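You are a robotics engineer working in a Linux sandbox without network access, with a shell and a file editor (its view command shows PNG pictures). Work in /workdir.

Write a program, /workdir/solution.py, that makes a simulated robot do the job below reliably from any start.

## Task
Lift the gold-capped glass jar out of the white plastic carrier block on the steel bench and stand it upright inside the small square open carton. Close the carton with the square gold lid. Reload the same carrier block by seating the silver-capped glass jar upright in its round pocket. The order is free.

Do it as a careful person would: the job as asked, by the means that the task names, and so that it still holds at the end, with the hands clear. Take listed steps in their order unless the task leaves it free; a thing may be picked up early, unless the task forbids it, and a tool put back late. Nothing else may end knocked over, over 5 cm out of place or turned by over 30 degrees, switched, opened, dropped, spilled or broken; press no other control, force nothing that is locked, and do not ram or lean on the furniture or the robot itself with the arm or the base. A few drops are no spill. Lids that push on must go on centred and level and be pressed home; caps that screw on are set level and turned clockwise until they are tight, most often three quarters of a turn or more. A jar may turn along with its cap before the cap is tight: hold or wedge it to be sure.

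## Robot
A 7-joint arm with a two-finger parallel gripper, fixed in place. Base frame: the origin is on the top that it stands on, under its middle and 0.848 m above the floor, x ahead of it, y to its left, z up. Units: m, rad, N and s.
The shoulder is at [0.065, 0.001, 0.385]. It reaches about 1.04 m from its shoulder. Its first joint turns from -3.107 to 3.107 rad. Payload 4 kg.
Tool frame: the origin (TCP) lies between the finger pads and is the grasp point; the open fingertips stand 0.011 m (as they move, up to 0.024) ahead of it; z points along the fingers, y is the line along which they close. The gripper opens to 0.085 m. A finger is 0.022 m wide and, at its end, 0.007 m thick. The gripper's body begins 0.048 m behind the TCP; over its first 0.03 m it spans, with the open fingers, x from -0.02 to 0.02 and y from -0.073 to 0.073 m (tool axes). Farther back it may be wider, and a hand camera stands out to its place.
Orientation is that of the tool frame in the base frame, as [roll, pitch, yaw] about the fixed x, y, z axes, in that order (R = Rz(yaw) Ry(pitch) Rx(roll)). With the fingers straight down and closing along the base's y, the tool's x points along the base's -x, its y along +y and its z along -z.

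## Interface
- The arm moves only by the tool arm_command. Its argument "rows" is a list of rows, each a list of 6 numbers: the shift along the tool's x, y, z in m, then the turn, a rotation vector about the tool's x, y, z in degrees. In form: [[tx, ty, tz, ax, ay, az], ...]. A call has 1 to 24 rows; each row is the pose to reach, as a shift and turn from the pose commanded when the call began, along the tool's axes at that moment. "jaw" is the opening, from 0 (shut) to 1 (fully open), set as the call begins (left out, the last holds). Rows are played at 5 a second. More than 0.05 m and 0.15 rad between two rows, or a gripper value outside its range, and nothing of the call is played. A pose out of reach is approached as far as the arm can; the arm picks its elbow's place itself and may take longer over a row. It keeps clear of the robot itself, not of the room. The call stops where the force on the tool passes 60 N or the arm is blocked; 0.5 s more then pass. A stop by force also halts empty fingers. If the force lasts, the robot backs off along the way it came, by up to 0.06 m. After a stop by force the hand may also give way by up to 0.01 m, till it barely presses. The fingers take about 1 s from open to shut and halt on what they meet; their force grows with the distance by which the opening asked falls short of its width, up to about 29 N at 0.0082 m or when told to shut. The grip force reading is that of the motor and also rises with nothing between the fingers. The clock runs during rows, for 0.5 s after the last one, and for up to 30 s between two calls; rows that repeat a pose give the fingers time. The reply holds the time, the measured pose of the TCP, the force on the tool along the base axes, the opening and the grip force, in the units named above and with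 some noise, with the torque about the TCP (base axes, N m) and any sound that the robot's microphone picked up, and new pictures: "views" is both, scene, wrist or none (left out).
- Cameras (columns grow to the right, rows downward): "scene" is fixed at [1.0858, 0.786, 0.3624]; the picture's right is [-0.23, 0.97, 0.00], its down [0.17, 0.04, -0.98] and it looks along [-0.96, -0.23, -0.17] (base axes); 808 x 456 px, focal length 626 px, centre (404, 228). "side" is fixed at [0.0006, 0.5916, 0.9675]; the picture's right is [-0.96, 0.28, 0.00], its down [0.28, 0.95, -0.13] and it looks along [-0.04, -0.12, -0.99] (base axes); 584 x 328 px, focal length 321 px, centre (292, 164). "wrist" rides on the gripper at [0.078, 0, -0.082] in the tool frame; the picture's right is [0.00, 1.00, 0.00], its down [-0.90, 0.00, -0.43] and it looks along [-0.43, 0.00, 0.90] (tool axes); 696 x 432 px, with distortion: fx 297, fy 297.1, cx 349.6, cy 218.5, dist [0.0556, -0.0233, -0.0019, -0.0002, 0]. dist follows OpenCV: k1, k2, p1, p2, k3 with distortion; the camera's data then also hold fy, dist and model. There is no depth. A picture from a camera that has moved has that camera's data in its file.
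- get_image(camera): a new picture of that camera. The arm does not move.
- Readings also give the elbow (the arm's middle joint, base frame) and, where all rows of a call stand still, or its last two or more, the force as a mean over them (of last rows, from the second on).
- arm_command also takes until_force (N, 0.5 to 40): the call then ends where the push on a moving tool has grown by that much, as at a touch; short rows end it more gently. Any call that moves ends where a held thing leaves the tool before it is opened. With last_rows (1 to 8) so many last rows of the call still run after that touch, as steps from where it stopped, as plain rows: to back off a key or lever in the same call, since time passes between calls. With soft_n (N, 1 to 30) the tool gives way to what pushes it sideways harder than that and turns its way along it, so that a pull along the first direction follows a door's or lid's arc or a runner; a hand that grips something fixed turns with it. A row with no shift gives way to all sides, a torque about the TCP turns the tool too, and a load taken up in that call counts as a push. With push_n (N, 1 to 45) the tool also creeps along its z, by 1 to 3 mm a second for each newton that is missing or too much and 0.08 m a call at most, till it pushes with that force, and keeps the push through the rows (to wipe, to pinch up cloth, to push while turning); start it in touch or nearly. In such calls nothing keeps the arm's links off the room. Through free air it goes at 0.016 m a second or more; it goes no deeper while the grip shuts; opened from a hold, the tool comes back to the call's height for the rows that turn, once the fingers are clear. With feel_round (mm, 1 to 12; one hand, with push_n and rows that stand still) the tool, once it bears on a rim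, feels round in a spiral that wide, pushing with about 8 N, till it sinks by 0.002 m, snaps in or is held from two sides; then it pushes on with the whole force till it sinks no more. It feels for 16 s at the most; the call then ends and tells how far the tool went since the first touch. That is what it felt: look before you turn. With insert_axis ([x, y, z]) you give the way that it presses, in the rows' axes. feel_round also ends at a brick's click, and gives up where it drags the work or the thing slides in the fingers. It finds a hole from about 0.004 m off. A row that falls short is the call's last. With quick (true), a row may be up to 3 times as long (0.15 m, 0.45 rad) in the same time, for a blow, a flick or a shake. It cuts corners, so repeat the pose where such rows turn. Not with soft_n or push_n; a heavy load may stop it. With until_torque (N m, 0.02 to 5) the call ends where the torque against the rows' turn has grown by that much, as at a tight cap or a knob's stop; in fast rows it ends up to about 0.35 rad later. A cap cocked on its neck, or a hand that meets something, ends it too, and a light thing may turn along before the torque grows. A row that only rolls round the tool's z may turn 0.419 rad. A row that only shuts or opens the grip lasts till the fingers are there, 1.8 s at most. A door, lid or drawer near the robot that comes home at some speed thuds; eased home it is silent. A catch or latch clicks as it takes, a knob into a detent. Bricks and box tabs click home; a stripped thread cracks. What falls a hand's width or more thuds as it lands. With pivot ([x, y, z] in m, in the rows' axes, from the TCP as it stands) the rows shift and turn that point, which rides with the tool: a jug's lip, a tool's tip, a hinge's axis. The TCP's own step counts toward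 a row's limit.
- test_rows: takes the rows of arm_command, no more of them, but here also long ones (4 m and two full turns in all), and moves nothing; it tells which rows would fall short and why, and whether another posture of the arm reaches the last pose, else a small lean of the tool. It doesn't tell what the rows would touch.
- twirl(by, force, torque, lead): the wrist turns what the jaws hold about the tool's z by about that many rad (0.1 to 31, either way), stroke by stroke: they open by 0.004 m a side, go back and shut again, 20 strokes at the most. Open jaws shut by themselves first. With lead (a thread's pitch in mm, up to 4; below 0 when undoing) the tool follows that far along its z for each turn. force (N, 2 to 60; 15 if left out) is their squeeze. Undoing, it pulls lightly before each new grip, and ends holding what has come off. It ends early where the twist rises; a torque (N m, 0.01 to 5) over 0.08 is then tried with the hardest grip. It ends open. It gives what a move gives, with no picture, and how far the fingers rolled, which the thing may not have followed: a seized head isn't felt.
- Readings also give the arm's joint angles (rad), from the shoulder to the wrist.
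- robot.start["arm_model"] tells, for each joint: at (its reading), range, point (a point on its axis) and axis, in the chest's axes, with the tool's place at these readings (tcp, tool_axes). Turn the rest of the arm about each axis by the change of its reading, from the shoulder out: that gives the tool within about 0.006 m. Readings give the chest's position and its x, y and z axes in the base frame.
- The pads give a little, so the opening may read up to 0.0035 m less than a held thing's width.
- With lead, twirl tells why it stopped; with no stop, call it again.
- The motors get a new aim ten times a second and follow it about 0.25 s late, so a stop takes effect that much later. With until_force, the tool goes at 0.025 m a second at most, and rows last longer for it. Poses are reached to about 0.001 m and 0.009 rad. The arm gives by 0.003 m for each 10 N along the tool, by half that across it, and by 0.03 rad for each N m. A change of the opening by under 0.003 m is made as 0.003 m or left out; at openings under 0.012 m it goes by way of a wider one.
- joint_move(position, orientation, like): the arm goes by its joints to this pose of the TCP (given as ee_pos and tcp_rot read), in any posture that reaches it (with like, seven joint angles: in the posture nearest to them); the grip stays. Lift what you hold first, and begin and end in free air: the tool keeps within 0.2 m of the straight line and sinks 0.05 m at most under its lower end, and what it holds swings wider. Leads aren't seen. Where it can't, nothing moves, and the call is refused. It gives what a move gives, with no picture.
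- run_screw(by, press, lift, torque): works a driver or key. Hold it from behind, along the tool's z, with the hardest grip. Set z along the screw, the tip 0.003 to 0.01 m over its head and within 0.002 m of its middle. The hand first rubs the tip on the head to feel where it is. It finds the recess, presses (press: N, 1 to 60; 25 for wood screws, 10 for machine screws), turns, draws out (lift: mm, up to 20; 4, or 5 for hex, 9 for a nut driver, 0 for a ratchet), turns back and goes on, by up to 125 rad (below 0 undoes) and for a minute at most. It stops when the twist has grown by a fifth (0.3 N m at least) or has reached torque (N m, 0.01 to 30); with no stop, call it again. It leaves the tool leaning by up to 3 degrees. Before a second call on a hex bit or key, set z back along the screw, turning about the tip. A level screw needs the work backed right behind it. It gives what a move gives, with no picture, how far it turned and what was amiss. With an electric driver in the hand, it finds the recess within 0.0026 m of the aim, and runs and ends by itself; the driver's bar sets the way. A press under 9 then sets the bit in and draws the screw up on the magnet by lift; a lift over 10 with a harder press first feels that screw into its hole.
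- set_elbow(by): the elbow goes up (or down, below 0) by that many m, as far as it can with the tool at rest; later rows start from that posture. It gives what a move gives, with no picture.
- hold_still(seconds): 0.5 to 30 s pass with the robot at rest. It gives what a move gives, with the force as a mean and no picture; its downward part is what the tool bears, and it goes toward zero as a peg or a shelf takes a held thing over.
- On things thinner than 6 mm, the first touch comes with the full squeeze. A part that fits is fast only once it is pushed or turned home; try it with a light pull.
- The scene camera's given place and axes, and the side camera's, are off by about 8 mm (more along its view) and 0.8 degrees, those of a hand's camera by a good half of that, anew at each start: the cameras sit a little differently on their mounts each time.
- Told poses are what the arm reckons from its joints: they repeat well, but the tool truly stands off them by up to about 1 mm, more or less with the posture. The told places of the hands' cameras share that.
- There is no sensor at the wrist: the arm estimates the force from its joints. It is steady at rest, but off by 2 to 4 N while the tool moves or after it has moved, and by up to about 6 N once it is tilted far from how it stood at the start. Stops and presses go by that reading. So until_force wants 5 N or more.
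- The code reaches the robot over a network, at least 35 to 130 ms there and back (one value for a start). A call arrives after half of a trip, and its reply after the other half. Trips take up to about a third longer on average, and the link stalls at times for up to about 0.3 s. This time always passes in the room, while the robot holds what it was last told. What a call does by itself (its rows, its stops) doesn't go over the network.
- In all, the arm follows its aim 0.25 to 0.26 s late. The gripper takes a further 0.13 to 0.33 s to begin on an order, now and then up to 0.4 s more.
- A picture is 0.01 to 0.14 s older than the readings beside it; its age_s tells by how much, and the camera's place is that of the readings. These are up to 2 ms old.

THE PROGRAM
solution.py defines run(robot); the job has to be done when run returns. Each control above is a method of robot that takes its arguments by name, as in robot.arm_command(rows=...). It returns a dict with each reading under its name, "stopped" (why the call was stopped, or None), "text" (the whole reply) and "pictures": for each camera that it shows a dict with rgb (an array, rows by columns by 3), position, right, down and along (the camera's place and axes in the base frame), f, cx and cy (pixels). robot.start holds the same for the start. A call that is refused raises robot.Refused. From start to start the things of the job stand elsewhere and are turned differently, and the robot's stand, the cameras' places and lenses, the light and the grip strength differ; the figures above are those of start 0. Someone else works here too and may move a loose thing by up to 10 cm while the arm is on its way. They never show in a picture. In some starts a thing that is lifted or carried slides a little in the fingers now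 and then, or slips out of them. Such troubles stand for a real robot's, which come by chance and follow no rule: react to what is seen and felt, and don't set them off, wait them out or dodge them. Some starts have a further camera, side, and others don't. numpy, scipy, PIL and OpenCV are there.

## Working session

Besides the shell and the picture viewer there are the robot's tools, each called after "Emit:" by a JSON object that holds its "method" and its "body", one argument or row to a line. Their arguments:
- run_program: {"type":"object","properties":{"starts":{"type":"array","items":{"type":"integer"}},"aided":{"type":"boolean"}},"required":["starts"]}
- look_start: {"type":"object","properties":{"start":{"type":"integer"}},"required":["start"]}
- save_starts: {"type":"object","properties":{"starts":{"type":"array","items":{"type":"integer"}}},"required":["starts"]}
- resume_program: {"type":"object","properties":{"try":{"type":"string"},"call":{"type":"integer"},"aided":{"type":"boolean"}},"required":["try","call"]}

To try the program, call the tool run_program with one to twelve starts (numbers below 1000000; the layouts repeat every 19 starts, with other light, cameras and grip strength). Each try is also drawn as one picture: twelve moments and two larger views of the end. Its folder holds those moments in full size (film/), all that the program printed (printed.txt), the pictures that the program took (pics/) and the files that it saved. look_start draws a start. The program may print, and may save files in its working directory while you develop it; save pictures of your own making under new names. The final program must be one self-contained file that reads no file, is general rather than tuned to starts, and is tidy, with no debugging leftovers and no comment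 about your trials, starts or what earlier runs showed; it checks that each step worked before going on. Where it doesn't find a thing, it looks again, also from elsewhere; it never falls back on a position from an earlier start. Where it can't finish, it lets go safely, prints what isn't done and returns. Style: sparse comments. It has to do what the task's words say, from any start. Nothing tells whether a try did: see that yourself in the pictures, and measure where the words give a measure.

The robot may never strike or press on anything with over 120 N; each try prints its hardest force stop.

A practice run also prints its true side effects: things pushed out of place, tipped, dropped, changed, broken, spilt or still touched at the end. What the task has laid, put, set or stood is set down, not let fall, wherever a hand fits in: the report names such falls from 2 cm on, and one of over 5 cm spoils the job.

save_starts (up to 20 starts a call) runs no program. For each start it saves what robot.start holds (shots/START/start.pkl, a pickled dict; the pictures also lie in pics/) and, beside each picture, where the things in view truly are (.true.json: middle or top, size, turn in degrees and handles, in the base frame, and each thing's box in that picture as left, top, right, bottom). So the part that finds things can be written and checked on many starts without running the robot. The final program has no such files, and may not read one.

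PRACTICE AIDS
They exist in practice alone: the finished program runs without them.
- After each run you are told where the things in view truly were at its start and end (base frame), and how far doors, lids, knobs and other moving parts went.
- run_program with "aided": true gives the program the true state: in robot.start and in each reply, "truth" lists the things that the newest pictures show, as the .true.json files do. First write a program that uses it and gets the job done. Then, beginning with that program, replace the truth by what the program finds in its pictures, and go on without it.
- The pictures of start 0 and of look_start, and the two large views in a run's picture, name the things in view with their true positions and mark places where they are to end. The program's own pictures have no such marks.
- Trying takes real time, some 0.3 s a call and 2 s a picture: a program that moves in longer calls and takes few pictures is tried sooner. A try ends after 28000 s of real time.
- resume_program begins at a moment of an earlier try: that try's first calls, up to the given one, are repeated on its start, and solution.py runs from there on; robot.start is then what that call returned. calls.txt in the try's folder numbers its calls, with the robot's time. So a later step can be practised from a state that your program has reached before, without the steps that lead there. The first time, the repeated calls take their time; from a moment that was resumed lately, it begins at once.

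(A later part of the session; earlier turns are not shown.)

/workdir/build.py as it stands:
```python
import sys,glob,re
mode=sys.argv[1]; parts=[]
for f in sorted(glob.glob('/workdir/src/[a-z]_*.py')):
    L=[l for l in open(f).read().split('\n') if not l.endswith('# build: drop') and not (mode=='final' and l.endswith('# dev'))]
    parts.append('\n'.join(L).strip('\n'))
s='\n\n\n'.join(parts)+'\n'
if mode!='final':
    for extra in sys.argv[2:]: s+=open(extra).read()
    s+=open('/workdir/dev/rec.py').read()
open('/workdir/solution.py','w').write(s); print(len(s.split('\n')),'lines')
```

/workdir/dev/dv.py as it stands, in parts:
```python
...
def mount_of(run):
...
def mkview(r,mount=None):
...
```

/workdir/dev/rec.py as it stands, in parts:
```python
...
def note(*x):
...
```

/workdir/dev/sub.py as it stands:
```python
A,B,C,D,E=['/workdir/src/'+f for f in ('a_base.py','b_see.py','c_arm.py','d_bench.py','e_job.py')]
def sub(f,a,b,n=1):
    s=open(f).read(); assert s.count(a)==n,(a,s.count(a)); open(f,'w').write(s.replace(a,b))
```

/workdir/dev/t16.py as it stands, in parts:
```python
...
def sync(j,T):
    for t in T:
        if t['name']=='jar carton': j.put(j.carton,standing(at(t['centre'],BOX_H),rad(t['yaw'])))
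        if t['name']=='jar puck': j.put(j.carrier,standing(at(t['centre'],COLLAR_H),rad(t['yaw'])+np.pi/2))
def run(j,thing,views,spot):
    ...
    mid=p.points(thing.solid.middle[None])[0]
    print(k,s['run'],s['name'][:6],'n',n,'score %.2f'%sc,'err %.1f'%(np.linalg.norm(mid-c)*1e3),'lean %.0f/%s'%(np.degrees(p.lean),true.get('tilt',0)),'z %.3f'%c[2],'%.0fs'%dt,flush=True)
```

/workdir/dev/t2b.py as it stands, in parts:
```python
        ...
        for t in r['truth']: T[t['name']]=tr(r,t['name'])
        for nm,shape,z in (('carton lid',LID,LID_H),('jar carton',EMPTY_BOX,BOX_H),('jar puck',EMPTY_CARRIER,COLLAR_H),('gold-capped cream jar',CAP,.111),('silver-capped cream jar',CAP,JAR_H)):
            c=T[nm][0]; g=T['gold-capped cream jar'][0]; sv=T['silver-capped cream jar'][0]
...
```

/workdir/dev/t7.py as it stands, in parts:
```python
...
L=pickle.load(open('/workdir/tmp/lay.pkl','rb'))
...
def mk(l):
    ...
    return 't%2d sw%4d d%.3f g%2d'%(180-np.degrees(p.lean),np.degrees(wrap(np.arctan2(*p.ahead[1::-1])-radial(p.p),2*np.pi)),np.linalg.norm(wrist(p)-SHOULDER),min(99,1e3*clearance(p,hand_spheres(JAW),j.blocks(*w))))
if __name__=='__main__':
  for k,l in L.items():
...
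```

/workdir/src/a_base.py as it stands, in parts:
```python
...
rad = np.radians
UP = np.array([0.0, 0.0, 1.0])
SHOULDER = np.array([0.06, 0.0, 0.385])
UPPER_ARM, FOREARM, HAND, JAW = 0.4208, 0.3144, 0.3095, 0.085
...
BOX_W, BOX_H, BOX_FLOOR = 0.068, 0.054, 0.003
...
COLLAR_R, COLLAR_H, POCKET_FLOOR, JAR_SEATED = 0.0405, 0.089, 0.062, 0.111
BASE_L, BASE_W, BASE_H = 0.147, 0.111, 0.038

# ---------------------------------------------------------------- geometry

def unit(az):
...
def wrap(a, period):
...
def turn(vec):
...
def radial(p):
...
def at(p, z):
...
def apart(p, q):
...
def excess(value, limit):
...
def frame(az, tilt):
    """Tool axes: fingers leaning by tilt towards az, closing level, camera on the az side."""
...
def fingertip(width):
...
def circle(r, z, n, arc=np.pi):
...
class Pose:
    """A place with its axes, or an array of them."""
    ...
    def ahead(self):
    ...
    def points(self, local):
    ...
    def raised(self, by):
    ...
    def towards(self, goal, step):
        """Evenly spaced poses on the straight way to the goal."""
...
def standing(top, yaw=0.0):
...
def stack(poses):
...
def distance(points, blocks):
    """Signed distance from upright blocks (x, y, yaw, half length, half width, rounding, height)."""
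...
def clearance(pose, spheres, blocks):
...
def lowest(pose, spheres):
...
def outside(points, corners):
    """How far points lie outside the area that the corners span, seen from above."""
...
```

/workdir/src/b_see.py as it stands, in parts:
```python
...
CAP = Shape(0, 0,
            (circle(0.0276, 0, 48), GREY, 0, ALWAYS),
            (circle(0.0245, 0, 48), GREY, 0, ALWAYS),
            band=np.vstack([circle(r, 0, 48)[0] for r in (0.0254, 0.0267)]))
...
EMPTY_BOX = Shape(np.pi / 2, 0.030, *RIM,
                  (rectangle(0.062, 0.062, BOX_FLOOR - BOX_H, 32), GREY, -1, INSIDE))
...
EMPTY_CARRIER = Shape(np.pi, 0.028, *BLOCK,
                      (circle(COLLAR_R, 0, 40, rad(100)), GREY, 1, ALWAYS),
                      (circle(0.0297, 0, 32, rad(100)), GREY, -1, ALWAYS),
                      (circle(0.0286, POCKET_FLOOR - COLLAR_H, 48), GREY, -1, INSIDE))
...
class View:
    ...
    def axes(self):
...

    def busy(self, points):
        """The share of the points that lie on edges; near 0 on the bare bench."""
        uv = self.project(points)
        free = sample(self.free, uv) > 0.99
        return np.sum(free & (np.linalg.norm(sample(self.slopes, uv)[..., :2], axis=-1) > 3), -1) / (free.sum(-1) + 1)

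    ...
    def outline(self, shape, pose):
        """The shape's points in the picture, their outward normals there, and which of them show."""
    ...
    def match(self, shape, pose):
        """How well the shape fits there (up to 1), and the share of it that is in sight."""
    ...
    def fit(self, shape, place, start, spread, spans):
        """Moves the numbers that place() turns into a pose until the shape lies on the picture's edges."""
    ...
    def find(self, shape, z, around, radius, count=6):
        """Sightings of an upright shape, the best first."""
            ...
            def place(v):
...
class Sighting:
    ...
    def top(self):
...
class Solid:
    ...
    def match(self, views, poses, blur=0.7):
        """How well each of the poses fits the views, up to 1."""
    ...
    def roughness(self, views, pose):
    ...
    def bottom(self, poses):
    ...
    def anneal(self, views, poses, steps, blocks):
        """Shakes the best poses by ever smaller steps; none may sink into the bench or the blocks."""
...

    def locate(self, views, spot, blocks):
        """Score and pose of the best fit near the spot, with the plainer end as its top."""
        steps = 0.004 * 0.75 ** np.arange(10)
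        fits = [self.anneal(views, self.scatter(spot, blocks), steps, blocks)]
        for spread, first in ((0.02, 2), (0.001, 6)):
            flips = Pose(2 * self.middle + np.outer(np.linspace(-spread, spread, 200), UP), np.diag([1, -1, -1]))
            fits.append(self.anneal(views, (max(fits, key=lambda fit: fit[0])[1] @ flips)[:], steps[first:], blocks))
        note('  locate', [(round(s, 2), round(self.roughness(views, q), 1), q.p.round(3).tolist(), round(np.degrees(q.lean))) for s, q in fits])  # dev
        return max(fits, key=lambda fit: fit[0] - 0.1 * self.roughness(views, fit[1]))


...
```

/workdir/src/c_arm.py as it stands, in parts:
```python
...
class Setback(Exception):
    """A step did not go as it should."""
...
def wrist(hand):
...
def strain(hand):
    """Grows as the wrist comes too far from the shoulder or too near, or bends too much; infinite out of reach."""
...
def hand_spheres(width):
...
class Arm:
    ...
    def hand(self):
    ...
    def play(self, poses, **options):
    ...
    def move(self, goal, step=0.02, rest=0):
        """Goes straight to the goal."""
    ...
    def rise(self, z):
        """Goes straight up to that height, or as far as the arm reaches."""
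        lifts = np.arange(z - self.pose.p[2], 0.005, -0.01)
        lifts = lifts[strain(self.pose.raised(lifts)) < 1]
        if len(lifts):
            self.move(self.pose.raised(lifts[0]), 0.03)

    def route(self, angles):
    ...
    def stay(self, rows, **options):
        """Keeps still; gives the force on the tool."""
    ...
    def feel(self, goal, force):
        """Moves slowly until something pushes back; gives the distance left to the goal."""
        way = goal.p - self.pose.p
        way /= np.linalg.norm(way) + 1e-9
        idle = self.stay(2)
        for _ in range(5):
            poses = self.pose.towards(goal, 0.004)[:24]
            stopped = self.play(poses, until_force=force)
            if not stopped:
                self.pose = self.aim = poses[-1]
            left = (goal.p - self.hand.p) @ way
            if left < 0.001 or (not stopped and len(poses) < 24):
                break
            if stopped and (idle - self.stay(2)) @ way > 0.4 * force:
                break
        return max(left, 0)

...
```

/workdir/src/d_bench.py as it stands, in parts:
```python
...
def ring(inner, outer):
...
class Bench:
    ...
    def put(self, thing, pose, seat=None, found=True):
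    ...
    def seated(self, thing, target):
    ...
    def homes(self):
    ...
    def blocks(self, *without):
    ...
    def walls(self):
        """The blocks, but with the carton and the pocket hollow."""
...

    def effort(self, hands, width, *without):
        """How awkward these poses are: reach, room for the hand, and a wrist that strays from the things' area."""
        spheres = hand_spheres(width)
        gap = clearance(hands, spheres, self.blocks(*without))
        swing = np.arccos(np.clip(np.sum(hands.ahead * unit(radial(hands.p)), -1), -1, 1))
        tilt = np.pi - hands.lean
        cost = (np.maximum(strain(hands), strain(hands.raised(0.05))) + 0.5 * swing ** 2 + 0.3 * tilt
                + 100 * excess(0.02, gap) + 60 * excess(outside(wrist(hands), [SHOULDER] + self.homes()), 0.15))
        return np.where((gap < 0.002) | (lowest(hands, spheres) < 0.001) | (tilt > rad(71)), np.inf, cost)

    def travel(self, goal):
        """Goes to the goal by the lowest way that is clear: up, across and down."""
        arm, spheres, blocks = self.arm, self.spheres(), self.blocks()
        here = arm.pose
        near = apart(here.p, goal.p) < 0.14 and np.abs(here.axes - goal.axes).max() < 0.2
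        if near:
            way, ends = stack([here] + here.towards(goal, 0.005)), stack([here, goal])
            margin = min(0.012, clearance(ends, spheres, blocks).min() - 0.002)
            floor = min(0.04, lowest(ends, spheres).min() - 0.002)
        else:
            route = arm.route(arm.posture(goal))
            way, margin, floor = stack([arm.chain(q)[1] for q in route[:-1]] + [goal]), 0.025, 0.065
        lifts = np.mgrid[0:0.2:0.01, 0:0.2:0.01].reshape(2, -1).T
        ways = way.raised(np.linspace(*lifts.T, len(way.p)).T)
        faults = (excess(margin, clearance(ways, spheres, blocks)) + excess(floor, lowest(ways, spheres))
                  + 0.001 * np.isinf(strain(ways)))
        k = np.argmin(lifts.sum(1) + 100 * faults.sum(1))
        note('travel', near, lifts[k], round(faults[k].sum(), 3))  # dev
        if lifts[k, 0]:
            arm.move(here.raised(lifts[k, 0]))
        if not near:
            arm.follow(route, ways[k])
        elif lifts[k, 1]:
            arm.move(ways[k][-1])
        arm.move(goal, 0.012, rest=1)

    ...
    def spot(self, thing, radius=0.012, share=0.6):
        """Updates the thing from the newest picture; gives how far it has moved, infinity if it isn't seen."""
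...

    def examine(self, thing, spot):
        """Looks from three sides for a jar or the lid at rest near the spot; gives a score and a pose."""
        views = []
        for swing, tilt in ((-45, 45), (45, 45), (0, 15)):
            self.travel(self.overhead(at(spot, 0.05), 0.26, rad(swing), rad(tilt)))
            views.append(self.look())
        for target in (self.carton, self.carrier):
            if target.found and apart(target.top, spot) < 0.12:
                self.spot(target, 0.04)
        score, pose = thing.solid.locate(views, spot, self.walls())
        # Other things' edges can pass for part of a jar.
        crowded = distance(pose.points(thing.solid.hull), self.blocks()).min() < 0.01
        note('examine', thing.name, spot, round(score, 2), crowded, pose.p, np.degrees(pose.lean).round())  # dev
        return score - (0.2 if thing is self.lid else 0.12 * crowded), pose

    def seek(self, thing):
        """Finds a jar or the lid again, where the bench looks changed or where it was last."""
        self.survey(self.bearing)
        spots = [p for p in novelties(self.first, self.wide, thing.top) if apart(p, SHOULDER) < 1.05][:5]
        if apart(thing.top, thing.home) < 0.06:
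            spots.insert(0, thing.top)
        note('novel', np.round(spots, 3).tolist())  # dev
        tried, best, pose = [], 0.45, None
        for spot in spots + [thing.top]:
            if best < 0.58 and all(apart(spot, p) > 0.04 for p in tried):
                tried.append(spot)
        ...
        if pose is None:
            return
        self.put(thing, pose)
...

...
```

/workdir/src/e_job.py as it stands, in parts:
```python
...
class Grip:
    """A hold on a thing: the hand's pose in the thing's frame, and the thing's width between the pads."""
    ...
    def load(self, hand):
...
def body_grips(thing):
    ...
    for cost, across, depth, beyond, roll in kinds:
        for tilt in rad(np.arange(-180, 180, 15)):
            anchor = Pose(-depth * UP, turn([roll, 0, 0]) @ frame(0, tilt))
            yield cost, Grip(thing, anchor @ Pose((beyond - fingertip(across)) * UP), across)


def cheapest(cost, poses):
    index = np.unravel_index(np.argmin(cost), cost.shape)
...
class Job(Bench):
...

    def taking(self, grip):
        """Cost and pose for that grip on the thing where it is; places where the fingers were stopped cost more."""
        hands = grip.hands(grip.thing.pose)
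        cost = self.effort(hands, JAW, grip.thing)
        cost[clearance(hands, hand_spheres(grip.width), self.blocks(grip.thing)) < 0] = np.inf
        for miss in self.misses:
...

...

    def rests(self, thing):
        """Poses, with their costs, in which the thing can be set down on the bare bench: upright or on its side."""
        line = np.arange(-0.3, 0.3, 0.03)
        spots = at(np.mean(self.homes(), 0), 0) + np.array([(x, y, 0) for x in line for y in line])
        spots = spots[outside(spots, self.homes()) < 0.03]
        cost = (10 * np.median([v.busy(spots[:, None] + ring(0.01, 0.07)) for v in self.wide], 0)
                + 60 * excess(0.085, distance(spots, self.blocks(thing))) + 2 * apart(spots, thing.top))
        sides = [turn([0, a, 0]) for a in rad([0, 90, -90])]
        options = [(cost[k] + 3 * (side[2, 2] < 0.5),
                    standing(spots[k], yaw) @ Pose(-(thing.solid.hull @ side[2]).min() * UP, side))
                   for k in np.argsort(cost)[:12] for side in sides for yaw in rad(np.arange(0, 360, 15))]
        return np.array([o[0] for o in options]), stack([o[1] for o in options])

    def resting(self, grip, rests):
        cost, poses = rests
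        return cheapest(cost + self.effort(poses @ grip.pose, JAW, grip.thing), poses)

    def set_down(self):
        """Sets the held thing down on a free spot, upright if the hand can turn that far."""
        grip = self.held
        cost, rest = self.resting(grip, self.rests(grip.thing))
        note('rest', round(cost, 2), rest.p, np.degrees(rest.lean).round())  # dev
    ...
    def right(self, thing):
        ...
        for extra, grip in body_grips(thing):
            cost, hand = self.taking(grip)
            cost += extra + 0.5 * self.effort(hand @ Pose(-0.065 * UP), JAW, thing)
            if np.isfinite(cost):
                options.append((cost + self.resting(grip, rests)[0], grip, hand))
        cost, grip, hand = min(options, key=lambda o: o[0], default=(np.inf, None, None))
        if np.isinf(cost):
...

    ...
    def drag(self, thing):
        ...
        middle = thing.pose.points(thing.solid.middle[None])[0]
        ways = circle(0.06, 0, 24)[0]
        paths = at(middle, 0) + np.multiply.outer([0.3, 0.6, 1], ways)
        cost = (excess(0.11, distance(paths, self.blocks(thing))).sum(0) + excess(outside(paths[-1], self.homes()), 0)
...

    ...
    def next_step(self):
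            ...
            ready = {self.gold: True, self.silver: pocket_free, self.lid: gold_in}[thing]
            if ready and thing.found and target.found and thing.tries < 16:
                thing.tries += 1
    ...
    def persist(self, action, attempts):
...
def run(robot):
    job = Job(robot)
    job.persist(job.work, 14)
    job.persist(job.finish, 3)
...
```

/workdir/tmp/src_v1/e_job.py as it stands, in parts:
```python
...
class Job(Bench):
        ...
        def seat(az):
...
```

```bash
cd /workdir/dev; cat > e40.py <<'E'
from sub import *
sub(B,'''    def busy(self, points):''','''    def discount(self, shape, pose):
        """Wipes out the edges of a thing that is known to stand there."""
        uv, _, _, seen = self.outline(shape, pose)
        for pixel in np.round(uv[seen]).astype(int).tolist():
            cv2.circle(self.slopes, pixel, 3, 0, -1)

    def busy(self, points):''')
sub(B,'''    def locate(self, views, spot, blocks):
        """Score and pose of the best fit near the spot, with the plainer end as its top."""''','''    def locate(self, views, spot, blocks, axis):
        """Score and pose of the best fit near the spot. Its top is the plainer end, in doubt the one towards axis."""''')
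sub(B,'''key=lambda fit: fit[0] - 0.1 * self.roughness(views, fit[1]))''','''key=lambda fit: fit[0] - 0.1 * self.roughness(views, fit[1]) + 0.08 * axis @ fit[1].axes[:, 2])''')
sub(D,'''    def examine(self, thing, spot):
        """Looks from three sides for a jar or the lid at rest near the spot; gives a score and a pose."""
''','''    def identify(self, thing, spot, views):
        """Score and pose of a jar or the lid at rest near the spot, from the edges that no other thing accounts for."""
        for other in self.things:
            if other.found and other.upright and apart(other.top, spot) < 0.16:
                for view in views:
                    found = [s for s in view.find(other.shape, other.z, other.top, 0.012, 2) if s.score > 0.5]
                    view.discount(other.shape, standing(found[0].top, found[0].yaw) if found else other.pose)
        score, pose = thing.solid.locate(views, spot, self.walls(), thing.pose.axes[:, 2])
        crowded = distance(pose.points(thing.solid.hull), self.blocks()).min() < 0.01
        note('examine', thing.name, spot, round(score, 2), crowded, pose.p, np.degrees(pose.lean).round())  # dev
        return score - (0.2 if thing is self.lid else 0.12 * crowded), pose

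    def examine(self, thing, spot):
        """Looks at the spot from three sides."""
''')
sub(D,'''        score, pose = thing.solid.locate(views, spot, self.walls())
        # Other things' edges can pass for part of a jar.
        crowded = distance(pose.points(thing.solid.hull), self.blocks()).min() < 0.01
        note('examine', thing.name, spot, round(score, 2), crowded, pose.p, np.degrees(pose.lean).round())  # dev
        return score - (0.2 if thing is self.lid else 0.12 * crowded), pose

    def seek''','''        return self.identify(thing, spot, views)

    def seek''')
E
python3 e40.py
cat > mkcases.py <<'E'
# collects examine triples from aided runs -> tmp/cases.pkl
from dv import *
import re,os
out=pickle.load(open('/workdir/tmp/cases.pkl','rb')) if os.path.exists('/workdir/tmp/cases.pkl') else []
for a in sys.argv[1:]:
    run,idx=a.split(':'); st,C=load(run); idx=list(map(int,idx.split(',')))
    for l in open(f'/workdir/runs/{run}/log.txt'):
        m=re.match(r'\s*(\d+) examine (.*?) \[([^\]]*)\] (\S+)',l)
        if m and int(m[1]) in idx:
            i=int(m[1]); reps=[c[2] for c in C[:i] if c[2].get('pictures')]
            out.append(dict(run=run,i=i,name=m[2],spot=np.array(m[3].split(),float),old=float(m[4]),close=reps[-3:],truth=[t for r in reps[-9:] for t in r.get('truth',[])],mount=mount_of(run)))
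pickle.dump(out,open('/workdir/tmp/cases.pkl','wb')); print(len(out))
E
rm -f ../tmp/cases.pkl; python3 mkcases.py 032_start209:117,221,245,269,1547,1600,1623 032_start211:122,190,253,319,347,422,1146,1222 032_start220:123,221,544
cat > t18.py <<'E'
from t7 import mk,L
from dv import *
import e_job,builtins
S=pickle.load(open('/workdir/tmp/cases.pkl','rb'))
def setup(s):
    j=mk(L[1]); T={}
    for t in s['truth']: T[t['name']]=t
    thing={'g':j.gold,'s':j.silver,'l':j.lid}[s['name'][0]]
    for t in j.things: t.found=False
    j.gold.seat=None
    for n,th,z,dy in (('jar carton',j.carton,BOX_H,0),('jar puck',j.carrier,COLLAR_H,90)):
        if n in T: j.put(th,standing(at(T[n]['centre'],z),rad(T[n]['yaw']+dy)))
    for n,th in (('gold-capped cream jar',j.gold),('silver-capped cream jar',j.silver)):
        if n in T and th is not thing and T[n]['tilt']<3:
            c=np.array(T[n]['centre']); seat=[x for x in (j.carton,j.carrier) if x.found and apart(x.top,c)<.01]
            j.put(th,standing(at(c,c[2]+.028)),seat[0] if seat else None)
    true=T.get({'g':'gold-capped cream jar','s':'silver-capped cream jar','l':'carton lid'}[s['name'][0]])
    return j,thing,true
if __name__=='__main__':
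  for k,s in enumerate(S):
    if k%2!=int(sys.argv[1]): continue
    j,thing,true=setup(s); views=[mkview(r,s['mount']) for r in s['close']]
    got=[]; builtins.note=lambda *a: got.append(a)
    sc,p=j.identify(thing,s['spot'],views); mid=p.points(thing.solid.middle[None])[0]
    print(k,s['run'][-3:],s['i'],s['name'][:4],'old',s['old'],'new',got[-1][3],got[-1][4],'err %.0f'%(1e3*np.linalg.norm(mid-true['centre'])),'lean %.0f/%s'%(np.degrees(p.lean),true['tilt']),p.p,flush=True)
E
export OMP_NUM_THREADS=1; (python3 t18.py 0 > ../tmp/o0 2>&1 & python3 t18.py 1 > ../tmp/o1 2>&1; wait); sort -n ../tmp/o0 ../tmp/o1
```

```text
18
0 209 117 gold old 0.79 new 0.53 True err 19 lean 3/0 [0.0247 0.4998 0.1127]
1 209 221 silv old 0.4 new 0.35 True err 91 lean 71/87 [0.1123 0.5051 0.0479]
2 209 245 silv old 0.54 new 0.54 False err 20 lean 86/87 [0.1659 0.607  0.0296]
3 209 269 silv old 0.72 new 0.44 True err 173 lean 160/87 [0.0291 0.5046 0.0608]
4 209 1547 silv old 0.69 new 0.45 True err 175 lean 143/87 [0.0201 0.5098 0.064 ]
5 209 1600 silv old 0.48 new 0.51 False err 171 lean 88/87 [0.2545 0.4373 0.0275]
6 209 1623 silv old 0.63 new 0.3 True err 201 lean 73/87 [0.009  0.7006 0.0397]
7 211 122 gold old 0.84 new 0.71 True err 19 lean 10/0 [0.0757 0.7833 0.0533]
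8 211 190 silv old 0.68 new 0.69 False err 17 lean 88/87 [0.1399 0.6075 0.0282]
9 211 253 silv old 0.61 new 0.65 False err 17 lean 89/88 [0.1209 0.6856 0.0285]
10 211 319 silv old 0.54 new 0.57 False err 16 lean 89/88 [0.0125 0.6447 0.0285]
11 211 347 silv old 0.71 new 0.46 True err 126 lean 146/88 [0.021  0.5063 0.0632]
12 211 422 silv old 0.74 new 0.5 True err 129 lean 165/88 [0.0304 0.4972 0.0605]
13 211 1146 lid old 0.28 new 0.21 True err 78 lean 1/180 [0.0834 0.7547 0.0146]
14 211 1222 silv old 0.7 new 0.46 True err 125 lean 140/88 [0.0207 0.508  0.065 ]
15 220 123 gold old 0.77 new 0.77 False err 17 lean 1/0 [0.0692 0.6269 0.0485]
16 220 221 silv old 0.66 new 0.67 False err 17 lean 175/180 [0.2299 0.5871 0.0003]
17 220 544 lid old 0.9 new 0.9 False err 1 lean 90/90 [0.1991 0.5208 0.039 ]
```

```bash
cd /workdir/dev; cat > e41.py <<'E'
from sub import *
sub(C,'''        """Goes straight up to that height, or as far as the arm reaches."""''','''        """Goes straight up to that height, or as far as the arm can."""''')
sub(C,'''            self.move(self.pose.raised(lifts[0]), 0.03)
''','''            self.play(self.pose.towards(self.pose.raised(lifts[0]), 0.03)[:24])
''')
sub(C,'''        idle = self.stay(2)
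        for _ in range(5):''','''        idle, left = self.stay(2), np.inf
        for _ in range(6):''')
sub(C,'''            left = (goal.p - self.hand.p) @ way
''','''            before, left = left, (goal.p - self.hand.p) @ way
''')
sub(C,'''            if stopped and (idle - self.stay(2)) @ way > 0.4 * force:''','''            # The force reading drifts in motion, so a touch has to last or to recur at the same place.
            if stopped and (before - left < 0.0007 or (idle - self.stay(2)) @ way > 0.4 * force):''')
s=open(D).read(); a=s.index('    def identify('); b=s.index('    def examine(')
s=s[:a]+'''    def identify(self, thing, spot, views):
        """Score and pose of a jar or the lid at rest near the spot; from 0.58 on the score leaves no doubt."""
        solid, walls = thing.solid, self.walls()
        near = [t for t in self.things if t.found and t.upright and apart(t.top, spot) < 0.16]
        for other in near if thing.shape is CAP else ():
            if other.shape in (EMPTY_BOX, EMPTY_CARRIER):
                score, pose = solid.anneal(views, self.seated(thing, other)[None], (0.002, 0.001, 0.0005), walls)
                note('  seat', other.name, round(score, 2), np.degrees(pose.lean).round())  # dev
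                if score > 0.65 and pose.lean < rad(15):
                    return score, pose
            # Other things' edges can pass for part of a jar.
            for view in views:
                found = [s for s in view.find(other.shape, other.z, other.top, 0.012, 2) if s.score > 0.5]
                view.discount(other.shape, standing(found[0].top, found[0].yaw) if found else other.pose)
        score, pose = solid.locate(views, spot, walls, thing.pose.axes[:, 2])
        crowded = distance(pose.points(solid.hull), self.blocks()).min() < 0.01
        expected = np.linalg.norm(pose.p - thing.top) < 0.015 and pose.axes[:, 2] @ thing.pose.axes[:, 2] > 0.9
        note('examine', thing.name, spot, round(score, 2), crowded, pose.p, np.degrees(pose.lean).round())  # dev
        return score + 0.1 * expected - (0.2 if thing is self.lid else 0.08 * crowded), pose

'''+s[b:]
open(D,'w').write(s)
sub(D,'''        if apart(thing.top, thing.home) < 0.06:''','''        if apart(thing.top, thing.home) < 0.06 or thing.solid.bottom(thing.pose[None]) < 0.01:''')
sub(E,'''        for tilt in rad(np.arange(-180, 180, 15)):
            anchor = Pose(-depth * UP, turn([roll, 0, 0]) @ frame(0, tilt))
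            yield cost, Grip(thing, anchor @ Pose((beyond - fingertip(across)) * UP), across)
''','''        for tilt in rad(np.arange(-180, 180, 15)):
            # Taken edge first, the lid would jam between the fingers' links.
            if thing.shape is CAP or abs(np.cos(tilt)) > 0.7:
                anchor = Pose(-depth * UP, turn([roll, 0, 0]) @ frame(0, tilt))
                yield cost, Grip(thing, anchor @ Pose((beyond - fingertip(across)) * UP), across)
''')
sub(E,'''        """Poses, with their costs, in which the thing can be set down on the bare bench: upright or on its side."""''','''        """Poses on the bare bench for the thing, with their costs; on its side, they include standing it up next."""''')
sub(E,'''        options = [(cost[k] + 3 * (side[2, 2] < 0.5),
                    standing(spots[k], yaw) @ Pose(-(thing.solid.hull @ side[2]).min() * UP, side))
                   for k in np.argsort(cost)[:12] for side in sides for yaw in rad(np.arange(0, 360, 15))]
        return np.array([o[0] for o in options]), stack([o[1] for o in options])
''','''        options = [(cost[k], standing(spots[k], yaw) @ Pose(-(thing.solid.hull @ side[2]).min() * UP, side))
                   for k in np.argsort(cost)[:12] for side in sides for yaw in rad(np.arange(0, 360, 15))]
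        cost, poses = np.array([o[0] for o in options]), stack([o[1] for o in options])
        lying = poses.lean > 1
        efforts = [extra + self.effort(poses @ standing(0 * UP, half) @ grip.pose, JAW, thing)
                   for extra, grip in body_grips(thing) for half in (0, np.pi)]
        onward = np.min([effort + (cost + effort)[~lying].min() for effort in efforts], 0)
        return cost + np.where(lying, 1 + onward, 0), poses
''')
sub(E,'''        ways = circle(0.06, 0, 24)[0]
''','''        if distance(middle[None], self.blocks(thing)) < -0.01:
            thing.tries = TRIES
            raise Setback(f'the {thing.name} is stuck')
        ways = circle(0.06, 0, 24)[0]
''')
sub(E,'thing.tries < 16','thing.tries < TRIES')
sub(A,'''BASE_L, BASE_W, BASE_H = 0.147, 0.111, 0.038
''','''BASE_L, BASE_W, BASE_H = 0.147, 0.111, 0.038
TRIES = 16
''')
sub(E,'job.persist(job.work, 14)','job.persist(job.work, 20)')
E
python3 e41.py; sed -i "s/got\[-1\]\[3\],got\[-1\]\[4\]/round(sc,2),[g[2] for g in got if g[0]=='  seat']/" t18.py
export OMP_NUM_THREADS=1; (python3 t18.py 0 > ../tmp/o0 2>&1 & python3 t18.py 1 > ../tmp/o1 2>&1; wait); sort -n ../tmp/o0 ../tmp/o1
```

```text
0 209 117 gold old 0.79 new 0.77 [np.float64(0.77)] err 16 lean 4/0 [0.0245 0.5019 0.1097]
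1 209 221 silv old 0.4 new 0.27 [np.float64(0.25)] err 91 lean 71/87 [0.1123 0.5051 0.0479]
2 209 245 silv old 0.54 new 0.54 [] err 20 lean 86/87 [0.1659 0.607  0.0296]
3 209 269 silv old 0.72 new 0.36 [np.float64(0.43)] err 173 lean 160/87 [0.0291 0.5046 0.0608]
4 209 1547 silv old 0.69 new 0.37 [np.float64(0.43)] err 175 lean 143/87 [0.0201 0.5098 0.064 ]
5 209 1600 silv old 0.48 new 0.51 [] err 171 lean 88/87 [0.2545 0.4373 0.0275]
6 209 1623 silv old 0.63 new 0.22 [] err 201 lean 73/87 [0.009  0.7006 0.0397]
7 211 122 gold old 0.84 new 0.84 [np.float64(0.84)] err 17 lean 7/0 [0.0774 0.7838 0.0517]
8 211 190 silv old 0.68 new 0.69 [] err 17 lean 88/87 [0.1399 0.6075 0.0282]
9 211 253 silv old 0.61 new 0.65 [] err 17 lean 89/88 [0.1209 0.6856 0.0285]
10 211 319 silv old 0.54 new 0.57 [np.float64(0.24)] err 16 lean 89/88 [0.0125 0.6447 0.0285]
11 211 347 silv old 0.71 new 0.38 [np.float64(0.39)] err 126 lean 146/88 [0.021  0.5063 0.0632]
12 211 422 silv old 0.74 new 0.42 [np.float64(0.42)] err 129 lean 165/88 [0.0304 0.4972 0.0605]
13 211 1146 lid old 0.28 new 0.02 [] err 120 lean 138/180 [0.085  0.7816 0.0497]
14 211 1222 silv old 0.7 new 0.38 [np.float64(0.39)] err 125 lean 140/88 [0.0207 0.508  0.065 ]
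15 220 123 gold old 0.77 new 0.77 [np.float64(0.18), np.float64(0.28)] err 17 lean 1/0 [0.0692 0.6269 0.0485]
16 220 221 silv old 0.66 new 0.67 [np.float64(0.28)] err 17 lean 175/180 [0.2299 0.5871 0.0003]
17 220 544 lid old 0.9 new 0.7 [] err 1 lean 90/90 [0.1991 0.5208 0.039 ]
```

```bash
cd /workdir/dev; cat > e42.py <<'E'
from sub import *
sub(D,'''                score, pose = solid.anneal(views, self.seated(thing, other)[None], (0.002, 0.001, 0.0005), walls)
''','''                seat = self.seated(thing, other)
                score, pose = solid.anneal(views, seat[None], (0.002, 0.001, 0.0005), walls)
''')
sub(D,'''                if score > 0.65 and pose.lean < rad(15):
                    return score, pose
''','''                if score > 0.65 and np.linalg.norm(pose.p - seat.p) < 0.006:
                    return score, seat
''')
E
python3 e42.py
cat > t19.py <<'E'
# righting planner, perfect execution
from t7 import mk,L
from dv import *
class W:
    def busy(s,p): 
        b=[(0.40,0.64,0,.075,.135,0,.02),(0.40,0.885,0,.075,.1,0,.02),(.265,.345,0,.11,.085,0,.02),(-.12,.6,0,.01,1,0,.02)]
        return (distance(p,b)<0.003).mean(-1)*.3
def plan(j,thing):
    rests,options=j.rests(thing),[]
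    for extra, grip in body_grips(thing):
        cost, hand = j.taking(grip)
        cost += extra + 0.5 * j.effort(hand @ Pose(-0.065 * UP), JAW, thing)
        if np.isfinite(cost): options.append((cost + j.resting(grip, rests)[0], grip, hand))
    cost, grip, hand = min(options, key=lambda o: o[0], default=(np.inf, None, None))
    if np.isinf(cost): return None
    return cost,grip,hand,j.resting(grip,rests)[1]
def d(h): return 't%d/sw%d'%(180-np.degrees(h.lean),np.degrees(wrap(np.arctan2(*h.ahead[1::-1])-radial(h.p),2*np.pi)))+('u' if h.axes[2,0]<-.05 else '')
rng=np.random.default_rng(int(sys.argv[1]))
for n in range(int(sys.argv[2])):
    k=rng.choice([x for x in L if int(x) not in (4,18)]); j=mk(L[k]); j.wide=[W()]
    thing=[j.lid,j.silver,j.gold][n%3]; target=j.carrier if thing is j.silver else j.carton
    j.put(thing,thing.pose,found=False)
    while True:
        f=rng.uniform(); spot=f*thing.home+(1-f)*target.top+rng.normal(size=3)*.05
        lean=np.pi if thing is j.lid or rng.uniform()<.3 else np.pi/2
        R=turn([0,lean,0]); pose=standing(at(spot,0),rng.uniform(0,7))@Pose(-(thing.solid.hull@R[2]).min()*UP,R)
        if distance(pose.points(thing.solid.hull),j.blocks()).min()>0.002 and pose.p[0]>-.08: break
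    j.put(thing,pose); out=[]; t0=time.time()
    for _ in range(5):
        r=plan(j,thing)
        if r is None: out.append('DRAG'); break
        cost,grip,hand,rest=r; out.append('%.1f %s>%s L%d'%(cost,d(hand),d(rest@grip.pose),round(np.degrees(rest.lean))))
        if rest.lean<.1: break
        j.put(thing,rest)
    print(k,thing.name[:4],round(np.degrees(lean)),pose.p[:2].round(2),'gap %.3f'%distance(pose.points(thing.solid.hull),j.blocks(thing)).min(),' | '.join(out),'%.0fs'%(time.time()-t0),flush=True)
E
export OMP_NUM_THREADS=1; (python3 t19.py 0 15 > ../tmp/o0 2>&1 & python3 t19.py 1 15 > ../tmp/o1 2>&1; wait); cat ../tmp/o0 ../tmp/o1 | sort -k2,2
```

```text
13 gold 90 [-0.03  0.41] gap 0.008 12.1 t0/sw131>t0/sw9 L90 | 4.5 t30/sw97u>t59/sw6 L0 8s
13 gold 90 [0.1  0.61] gap 0.028 6.7 t33/sw-44>t14/sw6 L90 | 3.3 t59/sw6>t30/sw-82u L0 8s
13 gold 90 [0.13 0.66] gap 0.023 7.3 t0/sw-19>t0/sw9 L90 | 4.5 t30/sw97u>t59/sw6 L0 10s
14 gold 90 [0.04 0.76] gap 0.033 6.2 t41/sw-75u>t59/sw44 L0 5s
2 gold 180 [0.   0.59] gap 0.002 DRAG 4s
5 gold 90 [-0.05  0.66] gap 0.049 2.8 t48/sw-76u>t45/sw30 L0 6s
6 gold 90 [0.11 0.7 ] gap 0.032 2.3 t41/sw-61u>t59/sw7 L0 4s
7 gold 90 [0.06 0.35] gap 0.019 6.8 t0/sw0>t0/sw1 L90 | 5.0 t59/sw-89>t30/sw73u L0 10s
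7 gold 90 [0.09 0.57] gap 0.010 7.3 t30/sw85u>t59/sw-92 L0 4s
8 gold 90 [0.08 0.73] gap 0.075 4.5 t10/sw-31>t0/sw5 L90 | 2.8 t30/sw94u>t59/sw5 L0 10s
10 lid 180 [0.21 0.54] gap 0.007 13.3 t45/sw14>t45/sw-92u L90 | 15.7 t45/sw86>t45/sw-85 L90 | 10.1 t45/sw-85>t45/sw-85 L90 | 10.1 t45/sw-85>t45/sw-85 L90 | 10.1 t45/sw-85>t45/sw-85 L90 8s
11 lid 180 [0.18 0.64] gap 0.027 9.4 t45/sw-87>t45/sw-83u L90 | 4.9 t45/sw95u>t45/sw-17 L0 3s
12 lid 180 [0.08 0.68] gap 0.016 DRAG 2s
15 lid 180 [0.09 0.81] gap 0.004 DRAG 1s
15 lid 180 [0.28 0.8 ] gap 0.186 DRAG 1s
17 lid 180 [0.14 0.9 ] gap 0.080 DRAG 1s
3 lid 180 [0.14 0.85] gap 0.124 DRAG 1s
6 lid 180 [0.16 0.75] gap 0.003 DRAG 1s
6 lid 180 [0.16 0.8 ] gap 0.008 DRAG 1s
9 lid 180 [0.21 0.68] gap 0.073 DRAG 1s
0 silv 90 [0.17 0.51] gap 0.012 1.6 t30/sw-39u>t59/sw14 L0 5s
1 silv 180 [0.13 0.52] gap 0.008 4.1 t30/sw-74u>t60/sw16 L90 | 1.0 t30/sw16u>t59/sw31 L0 8s
11 silv 90 [0.16 0.44] gap 0.009 1.8 t30/sw-45u>t59/sw18 L0 4s
11 silv 90 [0.18 0.49] gap 0.037 2.0 t30/sw-76u>t59/sw15 L0 4s
14 silv 180 [0.15 0.43] gap 0.028 3.4 t29/sw-50u>t60/sw30 L90 | 0.9 t30/sw30u>t59/sw-13 L0 9s
15 silv 90 [0.23 0.55] gap 0.083 2.4 t30/sw-69u>t59/sw3 L0 5s
16 silv 90 [0.19 0.47] gap 0.067 1.8 t45/sw-21>t45/sw45u L0 5s
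17 silv 90 [0.15 0.57] gap 0.005 1.9 t30/sw-74u>t59/sw13 L0 5s
7 silv 180 [0.2  0.55] gap 0.077 2.9 t60/sw15>t30/sw29u L90 | 0.9 t60/sw30>t30/sw1u L0 8s
9 silv 90 [0.21 0.55] gap 0.094 1.3 t61/sw-38>t30/sw0u L0 5s
```

```bash
cd /workdir/dev; cat > t20.py <<'E'
from t7 import mk,L
from dv import *
j=mk(L[9]); thing=j.lid
for t in j.things: t.found=False
print('upright rest / on-edge feasibility by radius')
G=list(body_grips(thing))
for r in (.45,.5,.55,.6,.65,.7,.75,.8,.85):
    spot=at(SHOULDER,0)+r*unit(rad(82)); row=[]
    for lean in (0,90,180):
        sides=[turn([0,a,0]) for a in rad([lean,-lean])]
        poses=stack([standing(spot,y)@Pose(-(thing.solid.hull@s[2]).min()*UP,s) for s in sides for y in rad(np.arange(0,360,15))])
        row.append(' '.join('%4.1f'%min(9.9,j.effort(poses@g.pose,JAW,thing).min()) for e,g in G if abs(abs(g.pose.axes[2,2])-.707)<.01))
    print(r,' | '.join(row))
print([(e,round(np.degrees(np.arctan2(g.pose.axes[0,2],-g.pose.axes[2,2])))) for e,g in G if abs(abs(g.pose.axes[2,2])-.707)<.01])
E
python3 t20.py
```

```text
upright rest / on-edge feasibility by radius
0.45  9.9  9.9  9.9  9.9  9.9  9.9  0.7  9.9 |  0.4  0.6  0.3  0.7  0.4  0.6  0.3  0.7 |  9.9  9.9  9.9  9.9  0.7  9.9  9.9  9.9
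0.5  9.9  9.9  9.9  9.9  9.9  9.9  0.5  9.9 |  0.6  0.4  0.6  0.5  0.6  0.4  0.6  0.5 |  9.9  9.9  9.9  9.9  0.5  9.9  9.9  9.9
0.55  9.9  9.9  9.9  9.9  9.9  9.9  0.2  9.9 |  0.9  0.2  0.9  0.3  0.9  0.2  0.9  0.3 |  9.9  9.9  9.9  9.9  0.2  9.9  9.9  9.9
0.6  9.9  9.9  9.9  9.9  9.9  9.9  0.2  9.9 |  1.3  0.2  1.3  0.2  1.2  0.2  1.3  0.2 |  9.9  9.9  9.9  9.9  0.2  9.9  9.9  9.9
0.65  9.9  9.9  9.9  9.9  9.9  9.9  0.2  9.9 |  1.7  0.2  1.7  0.2  1.7  0.2  1.7  0.2 |  9.9  9.9  9.9  9.9  0.2  9.9  9.9  9.9
0.7  9.9  9.9  9.9  9.9  9.9  9.9  0.2  9.9 |  2.1  0.2  2.2  0.2  2.1  0.2  2.1  0.2 |  9.9  9.9  9.9  9.9  0.2  9.9  9.9  9.9
0.75  9.9  9.9  9.9  9.9  9.9  9.9  0.2  9.9 |  2.3  0.2  2.5  0.2  2.3  0.2  2.4  0.2 |  9.9  9.9  9.9  9.9  0.2  9.9  9.9  9.9
0.8  9.9  9.9  9.9  9.9  9.9  9.9  0.2  9.9 |  2.7  0.2  2.8  0.2  2.7  0.2  2.7  0.2 |  9.9  9.9  9.9  9.9  0.2  9.9  9.9  9.9
0.85  9.9  9.9  9.9  9.9  9.9  9.9  0.2  9.9 |  3.3  0.2  3.5  0.2  3.3  0.2  3.4  0.2 |  9.9  9.9  9.9  9.9  0.2  9.9  9.9  9.9
[(0, -135), (0, -45), (0, 45), (0, 135), (0.5, -135), (0.5, -45), (0.5, 45), (0.5, 135)]
```

```bash
cd /workdir/dev; cat > e43.py <<'E'
from sub import *
s=open(E).read(); a=s.index('    def rests('); b=s.index('    def resting(')
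s=s[:a]+'''    def rests(self, thing):
        """Poses on the bare bench for the thing, with their costs, which include the regrips to stand it up."""
        line = np.arange(-0.3, 0.3, 0.035)
        spots = at(np.mean(self.homes(), 0), 0) + np.array([(x, y, 0) for x in line for y in line])
        spots = spots[outside(spots, self.homes()) < 0.03]
        cost = (10 * np.median([v.busy(spots[:, None] + ring(0.01, 0.07)) for v in self.wide], 0)
                + 60 * excess(0.085, distance(spots, self.blocks(thing))) + apart(spots, thing.top))
        best = np.argsort(cost + 10 * excess(apart(spots, SHOULDER), 0.6))[:20]
        sides = [turn([0, a, 0]) for a in rad([0, 90, -90, 180])]
        poses = stack([standing(spots[k], yaw) @ Pose(-(thing.solid.hull @ side[2]).min() * UP, side)
                       for k in best for side in sides for yaw in rad(np.arange(0, 360, 15))])
        cost = np.repeat(cost[best], len(poses.p) // len(best))
        efforts = [extra + self.effort(poses @ standing(0 * UP, half) @ grip.pose, JAW, thing)
                   for extra, grip in body_grips(thing) for half in (0, np.pi)]
        total = np.where(poses.lean < 1, cost, np.inf)
        for _ in range(2):
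            onward = np.min([effort + (total + effort).min() for effort in efforts], 0)
            total = np.minimum(total, cost + 1 + onward)
        return total, poses

'''+s[b:]
open(E,'w').write(s)
E
python3 e43.py
export OMP_NUM_THREADS=1; (python3 t19.py 0 15 > ../tmp/o0 2>&1 & python3 t19.py 1 15 > ../tmp/o1 2>&1; wait); cat ../tmp/o0 ../tmp/o1 | sort -k2,2 | grep -v silv
```

```text
13 gold 90 [-0.03  0.41] gap 0.008 12.8 t0/sw131>t0/sw95 L90 | 4.1 t45/sw5>t45/sw-83u L0 23s
13 gold 90 [0.1  0.61] gap 0.028 7.4 t33/sw-44>t15/sw20 L90 | 3.7 t45/sw20>t45/sw-83u L0 18s
13 gold 90 [0.13 0.66] gap 0.023 8.4 t0/sw-19>t0/sw95 L90 | 4.1 t45/sw5>t45/sw-83u L0 18s
14 gold 90 [0.04 0.76] gap 0.033 6.3 t41/sw-75u>t59/sw44 L0 9s
2 gold 180 [0.   0.59] gap 0.002 15.0 t0/sw-10>t0/sw7 L180 | 11.1 t45/sw7>t45/sw96u L90 | 5.5 t30/sw-82u>t59/sw20 L0 30s
5 gold 90 [-0.05  0.66] gap 0.049 2.4 t48/sw-76u>t45/sw31 L0 12s
6 gold 90 [0.11 0.7 ] gap 0.032 2.3 t41/sw-61u>t59/sw-6 L0 11s
7 gold 90 [0.06 0.35] gap 0.019 7.6 t0/sw0>t0/sw-13 L90 | 4.0 t45/sw74u>t45/sw11 L0 17s
7 gold 90 [0.09 0.57] gap 0.010 7.6 t30/sw85u>t59/sw-4 L0 8s
8 gold 90 [0.08 0.73] gap 0.075 4.6 t5/sw-31>t14/sw12 L90 | 3.8 t30/sw102u>t59/sw19 L0 22s
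10 lid 180 [0.21 0.54] gap 0.007 13.1 t45/sw14>t45/sw-84u L90 | 7.9 t45/sw-85>t45/sw7 L90 | 3.4 t59/sw7>t30/sw-85u L0 12s
11 lid 180 [0.18 0.64] gap 0.027 10.2 t45/sw-87>t45/sw95u L90 | 11.6 t45/sw-84>t45/sw-84 L90 | 11.6 t45/sw-84>t45/sw-84 L90 | 11.6 t45/sw-84>t45/sw-84 L90 | 11.6 t45/sw-84>t45/sw-84 L90 16s
12 lid 180 [0.08 0.68] gap 0.016 16.8 t0/sw-46>t0/sw5 L180 | 14.0 t45/sw5>t45/sw91u L90 | 18.7 t45/sw-87>t45/sw82 L90 | 11.3 t45/sw-97>t45/sw-2 L90 | 3.0 t59/sw-2>t30/sw-98u L0 19s
15 lid 180 [0.09 0.81] gap 0.004 DRAG 2s
15 lid 180 [0.28 0.8 ] gap 0.186 6.5 t45/sw20>t45/sw93u L90 | 2.9 t45/sw-85u>t45/sw4 L0 6s
17 lid 180 [0.14 0.9 ] gap 0.080 9.7 t45/sw16>t45/sw96u L90 | 10.9 t45/sw-82>t45/sw-97 L90 | 4.6 t45/sw-96u>t45/sw10 L0 9s
3 lid 180 [0.14 0.85] gap 0.124 8.1 t45/sw23>t45/sw91u L90 | 3.1 t45/sw-86u>t45/sw5 L0 6s
6 lid 180 [0.16 0.75] gap 0.003 7.5 t45/sw32>t45/sw94u L90 | 9.1 t45/sw-84>t45/sw-84 L90 | 9.1 t45/sw-84>t45/sw-84 L90 | 9.1 t45/sw-84>t45/sw-84 L90 | 9.1 t45/sw-84>t45/sw-84 L90 19s
6 lid 180 [0.16 0.8 ] gap 0.008 9.1 t45/sw32>t45/sw94u L90 | 9.1 t45/sw-84>t45/sw-84 L90 | 9.1 t45/sw-84>t45/sw-84 L90 | 9.1 t45/sw-84>t45/sw-84 L90 | 9.1 t45/sw-84>t45/sw-84 L90 15s
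9 lid 180 [0.21 0.68] gap 0.073 10.1 t15/sw2>t15/sw-4 L180 | 7.9 t45/sw-4>t45/sw93u L90 | 3.6 t45/sw-84u>t45/sw-4 L0 9s
```

```bash
cd /workdir/dev; cat > e44.py <<'E'
from sub import *
s=open(D).read(); a=s.index('    def effort('); b=s.index('    def travel(')
s=s[:a]+'''    def effort(self, hands, width, *without):
        """How awkward these poses are: reach, room for the hand, and a wrist that strays from the things' area."""
        spheres = hand_spheres(width)
        possible = (hands.lean > rad(109)) & (lowest(hands, spheres) > 0.001)
        cost, hands = np.full(possible.shape, np.inf), hands[possible]
        gap = clearance(hands, spheres, self.blocks(*without))
        swing = np.arccos(np.clip(np.sum(hands.ahead * unit(radial(hands.p)), -1), -1, 1))
        cost[possible] = (np.maximum(strain(hands), strain(hands.raised(0.05))) + 0.5 * swing ** 2
                          + 0.3 * (np.pi - hands.lean) + np.where(gap < 0.002, np.inf, 100 * excess(0.02, gap))
                          + 60 * excess(outside(wrist(hands), [SHOULDER] + self.homes()), 0.15))
        return cost

'''+s[b:]
open(D,'w').write(s)
sub(E,'''    def taking(self, grip):
        """Cost and pose for that grip on the thing where it is; places where the fingers were stopped cost more."""
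        hands = grip.hands(grip.thing.pose)
        cost = self.effort(hands, JAW, grip.thing)
''','''    def reaching(self, hands, thing, run_up):
        """The effort of these poses together with a straight approach of that length."""
        return (self.effort(hands, JAW, thing) + self.effort(hands @ Pose(-run_up * UP), JAW, thing)) / 2

    def taking(self, grip, run_up=0.0):
        """Cost and pose for that grip on the thing where it is; places where the fingers were stopped cost more."""
        hands = grip.hands(grip.thing.pose)
        cost = self.reaching(hands, grip.thing, run_up)
''')
sub(E,'''        efforts = [extra + self.effort(poses @ standing(0 * UP, half) @ grip.pose, JAW, thing)
                   for extra, grip in body_grips(thing) for half in (0, np.pi)]
        total = np.where(poses.lean < 1, cost, np.inf)
        for _ in range(2):
            onward = np.min([effort + (total + effort).min() for effort in efforts], 0)
''','''        holds = [(extra, poses @ standing(0 * UP, half) @ grip.pose)
                 for extra, grip in body_grips(thing) for half in (0, np.pi)]
        efforts = [(extra + self.reaching(hands, thing, RUN_UP), self.effort(hands, JAW, thing)) for extra, hands in holds]
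        total = np.where(poses.lean < 1, cost, np.inf)
        for _ in range(2):
            onward = np.min([take + (total + give).min() for take, give in efforts], 0)
''')
sub(E,'''            cost, hand = self.taking(grip)
            cost += extra + 0.5 * self.effort(hand @ Pose(-0.065 * UP), JAW, thing)
            if np.isfinite(cost):
                options.append((cost + self.resting(grip, rests)[0], grip, hand))
''','''            cost, hand = self.taking(grip, RUN_UP)
            if np.isfinite(cost):
                options.append((cost + extra + self.resting(grip, rests)[0], grip, hand))
''')
sub(E,'Pose(-0.065 * UP)','Pose(-RUN_UP * UP)',2)
sub(A,'TRIES = 16\n','RUN_UP, TRIES = 0.06, 16\n')
sub('/workdir/dev/t19.py','''        cost, hand = j.taking(grip)
        cost += extra + 0.5 * j.effort(hand @ Pose(-0.065 * UP), JAW, thing)
''','''        cost, hand = j.taking(grip,RUN_UP); cost+=extra
''')
E
python3 e44.py
export OMP_NUM_THREADS=1; (python3 t19.py 0 15 > ../tmp/o0 2>&1 & python3 t19.py 1 15 > ../tmp/o1 2>&1; wait); cat ../tmp/o0 ../tmp/o1 | sort -k2,2 | grep -v silv
```

```text
13 gold 90 [-0.03  0.41] gap 0.008 10.8 t0/sw131>t0/sw22 L90 | 4.3 t45/sw112u>t45/sw5 L0 15s
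13 gold 90 [0.1  0.61] gap 0.028 6.8 t33/sw-44>t15/sw20 L90 | 3.4 t60/sw20>t30/sw-83u L0 14s
13 gold 90 [0.13 0.66] gap 0.023 7.7 t0/sw-19>t0/sw22 L90 | 4.3 t45/sw112u>t45/sw5 L0 14s
14 gold 90 [0.04 0.76] gap 0.033 5.0 t41/sw-75u>t59/sw44 L0 7s
2 gold 180 [0.   0.59] gap 0.002 13.7 t0/sw-10>t0/sw7 L180 | 10.4 t45/sw7>t45/sw-85u L90 | 5.3 t30/sw91u>t59/sw20 L0 24s
5 gold 90 [-0.05  0.66] gap 0.049 1.8 t48/sw-76u>t45/sw31 L0 7s
6 gold 90 [0.11 0.7 ] gap 0.032 1.8 t41/sw-61u>t59/sw-6 L0 7s
7 gold 90 [0.06 0.35] gap 0.019 7.2 t0/sw0>t0/sw-13 L90 | 2.9 t45/sw74u>t45/sw11 L0 14s
7 gold 90 [0.09 0.57] gap 0.010 6.2 t30/sw85u>t59/sw-4 L0 7s
8 gold 90 [0.08 0.73] gap 0.075 4.5 t5/sw-31>t14/sw15 L90 | 2.3 t30/sw105u>t59/sw19 L0 16s
10 lid 180 [0.21 0.54] gap 0.007 11.0 t45/sw14>t45/sw-84u L90 | 6.0 t45/sw-85>t45/sw7 L90 | 2.8 t59/sw7>t30/sw-85u L0 10s
11 lid 180 [0.18 0.64] gap 0.027 9.5 t45/sw-87>t45/sw95u L90 | 2.9 t45/sw-83u>t45/sw-1 L0 5s
12 lid 180 [0.08 0.68] gap 0.016 17.2 t0/sw43>t0/sw5 L180 | 14.9 t45/sw5>t45/sw88u L90 | 3.7 t45/sw-89u>t45/sw-2 L0 9s
15 lid 180 [0.09 0.81] gap 0.004 DRAG 2s
15 lid 180 [0.28 0.8 ] gap 0.186 5.8 t45/sw20>t45/sw93u L90 | 2.1 t45/sw-85u>t45/sw4 L0 5s
17 lid 180 [0.14 0.9 ] gap 0.080 9.4 t45/sw16>t45/sw-83u L90 | 4.1 t45/sw95u>t45/sw10 L0 6s
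3 lid 180 [0.14 0.85] gap 0.124 7.5 t45/sw23>t45/sw91u L90 | 2.3 t45/sw-86u>t45/sw5 L0 5s
6 lid 180 [0.16 0.75] gap 0.003 8.1 t45/sw32>t45/sw94u L90 | 2.9 t45/sw-83u>t45/sw-6 L0 5s
6 lid 180 [0.16 0.8 ] gap 0.008 9.0 t45/sw32>t45/sw94u L90 | 2.9 t45/sw-83u>t45/sw-6 L0 5s
9 lid 180 [0.21 0.68] gap 0.073 9.7 t15/sw2>t15/sw-4 L180 | 7.9 t45/sw-4>t45/sw93u L90 | 2.8 t45/sw-84u>t45/sw-4 L0 8s
```

```bash
cd /workdir; python3 build.py dev dev/x_drop.py
```

```text
1647 lines
```

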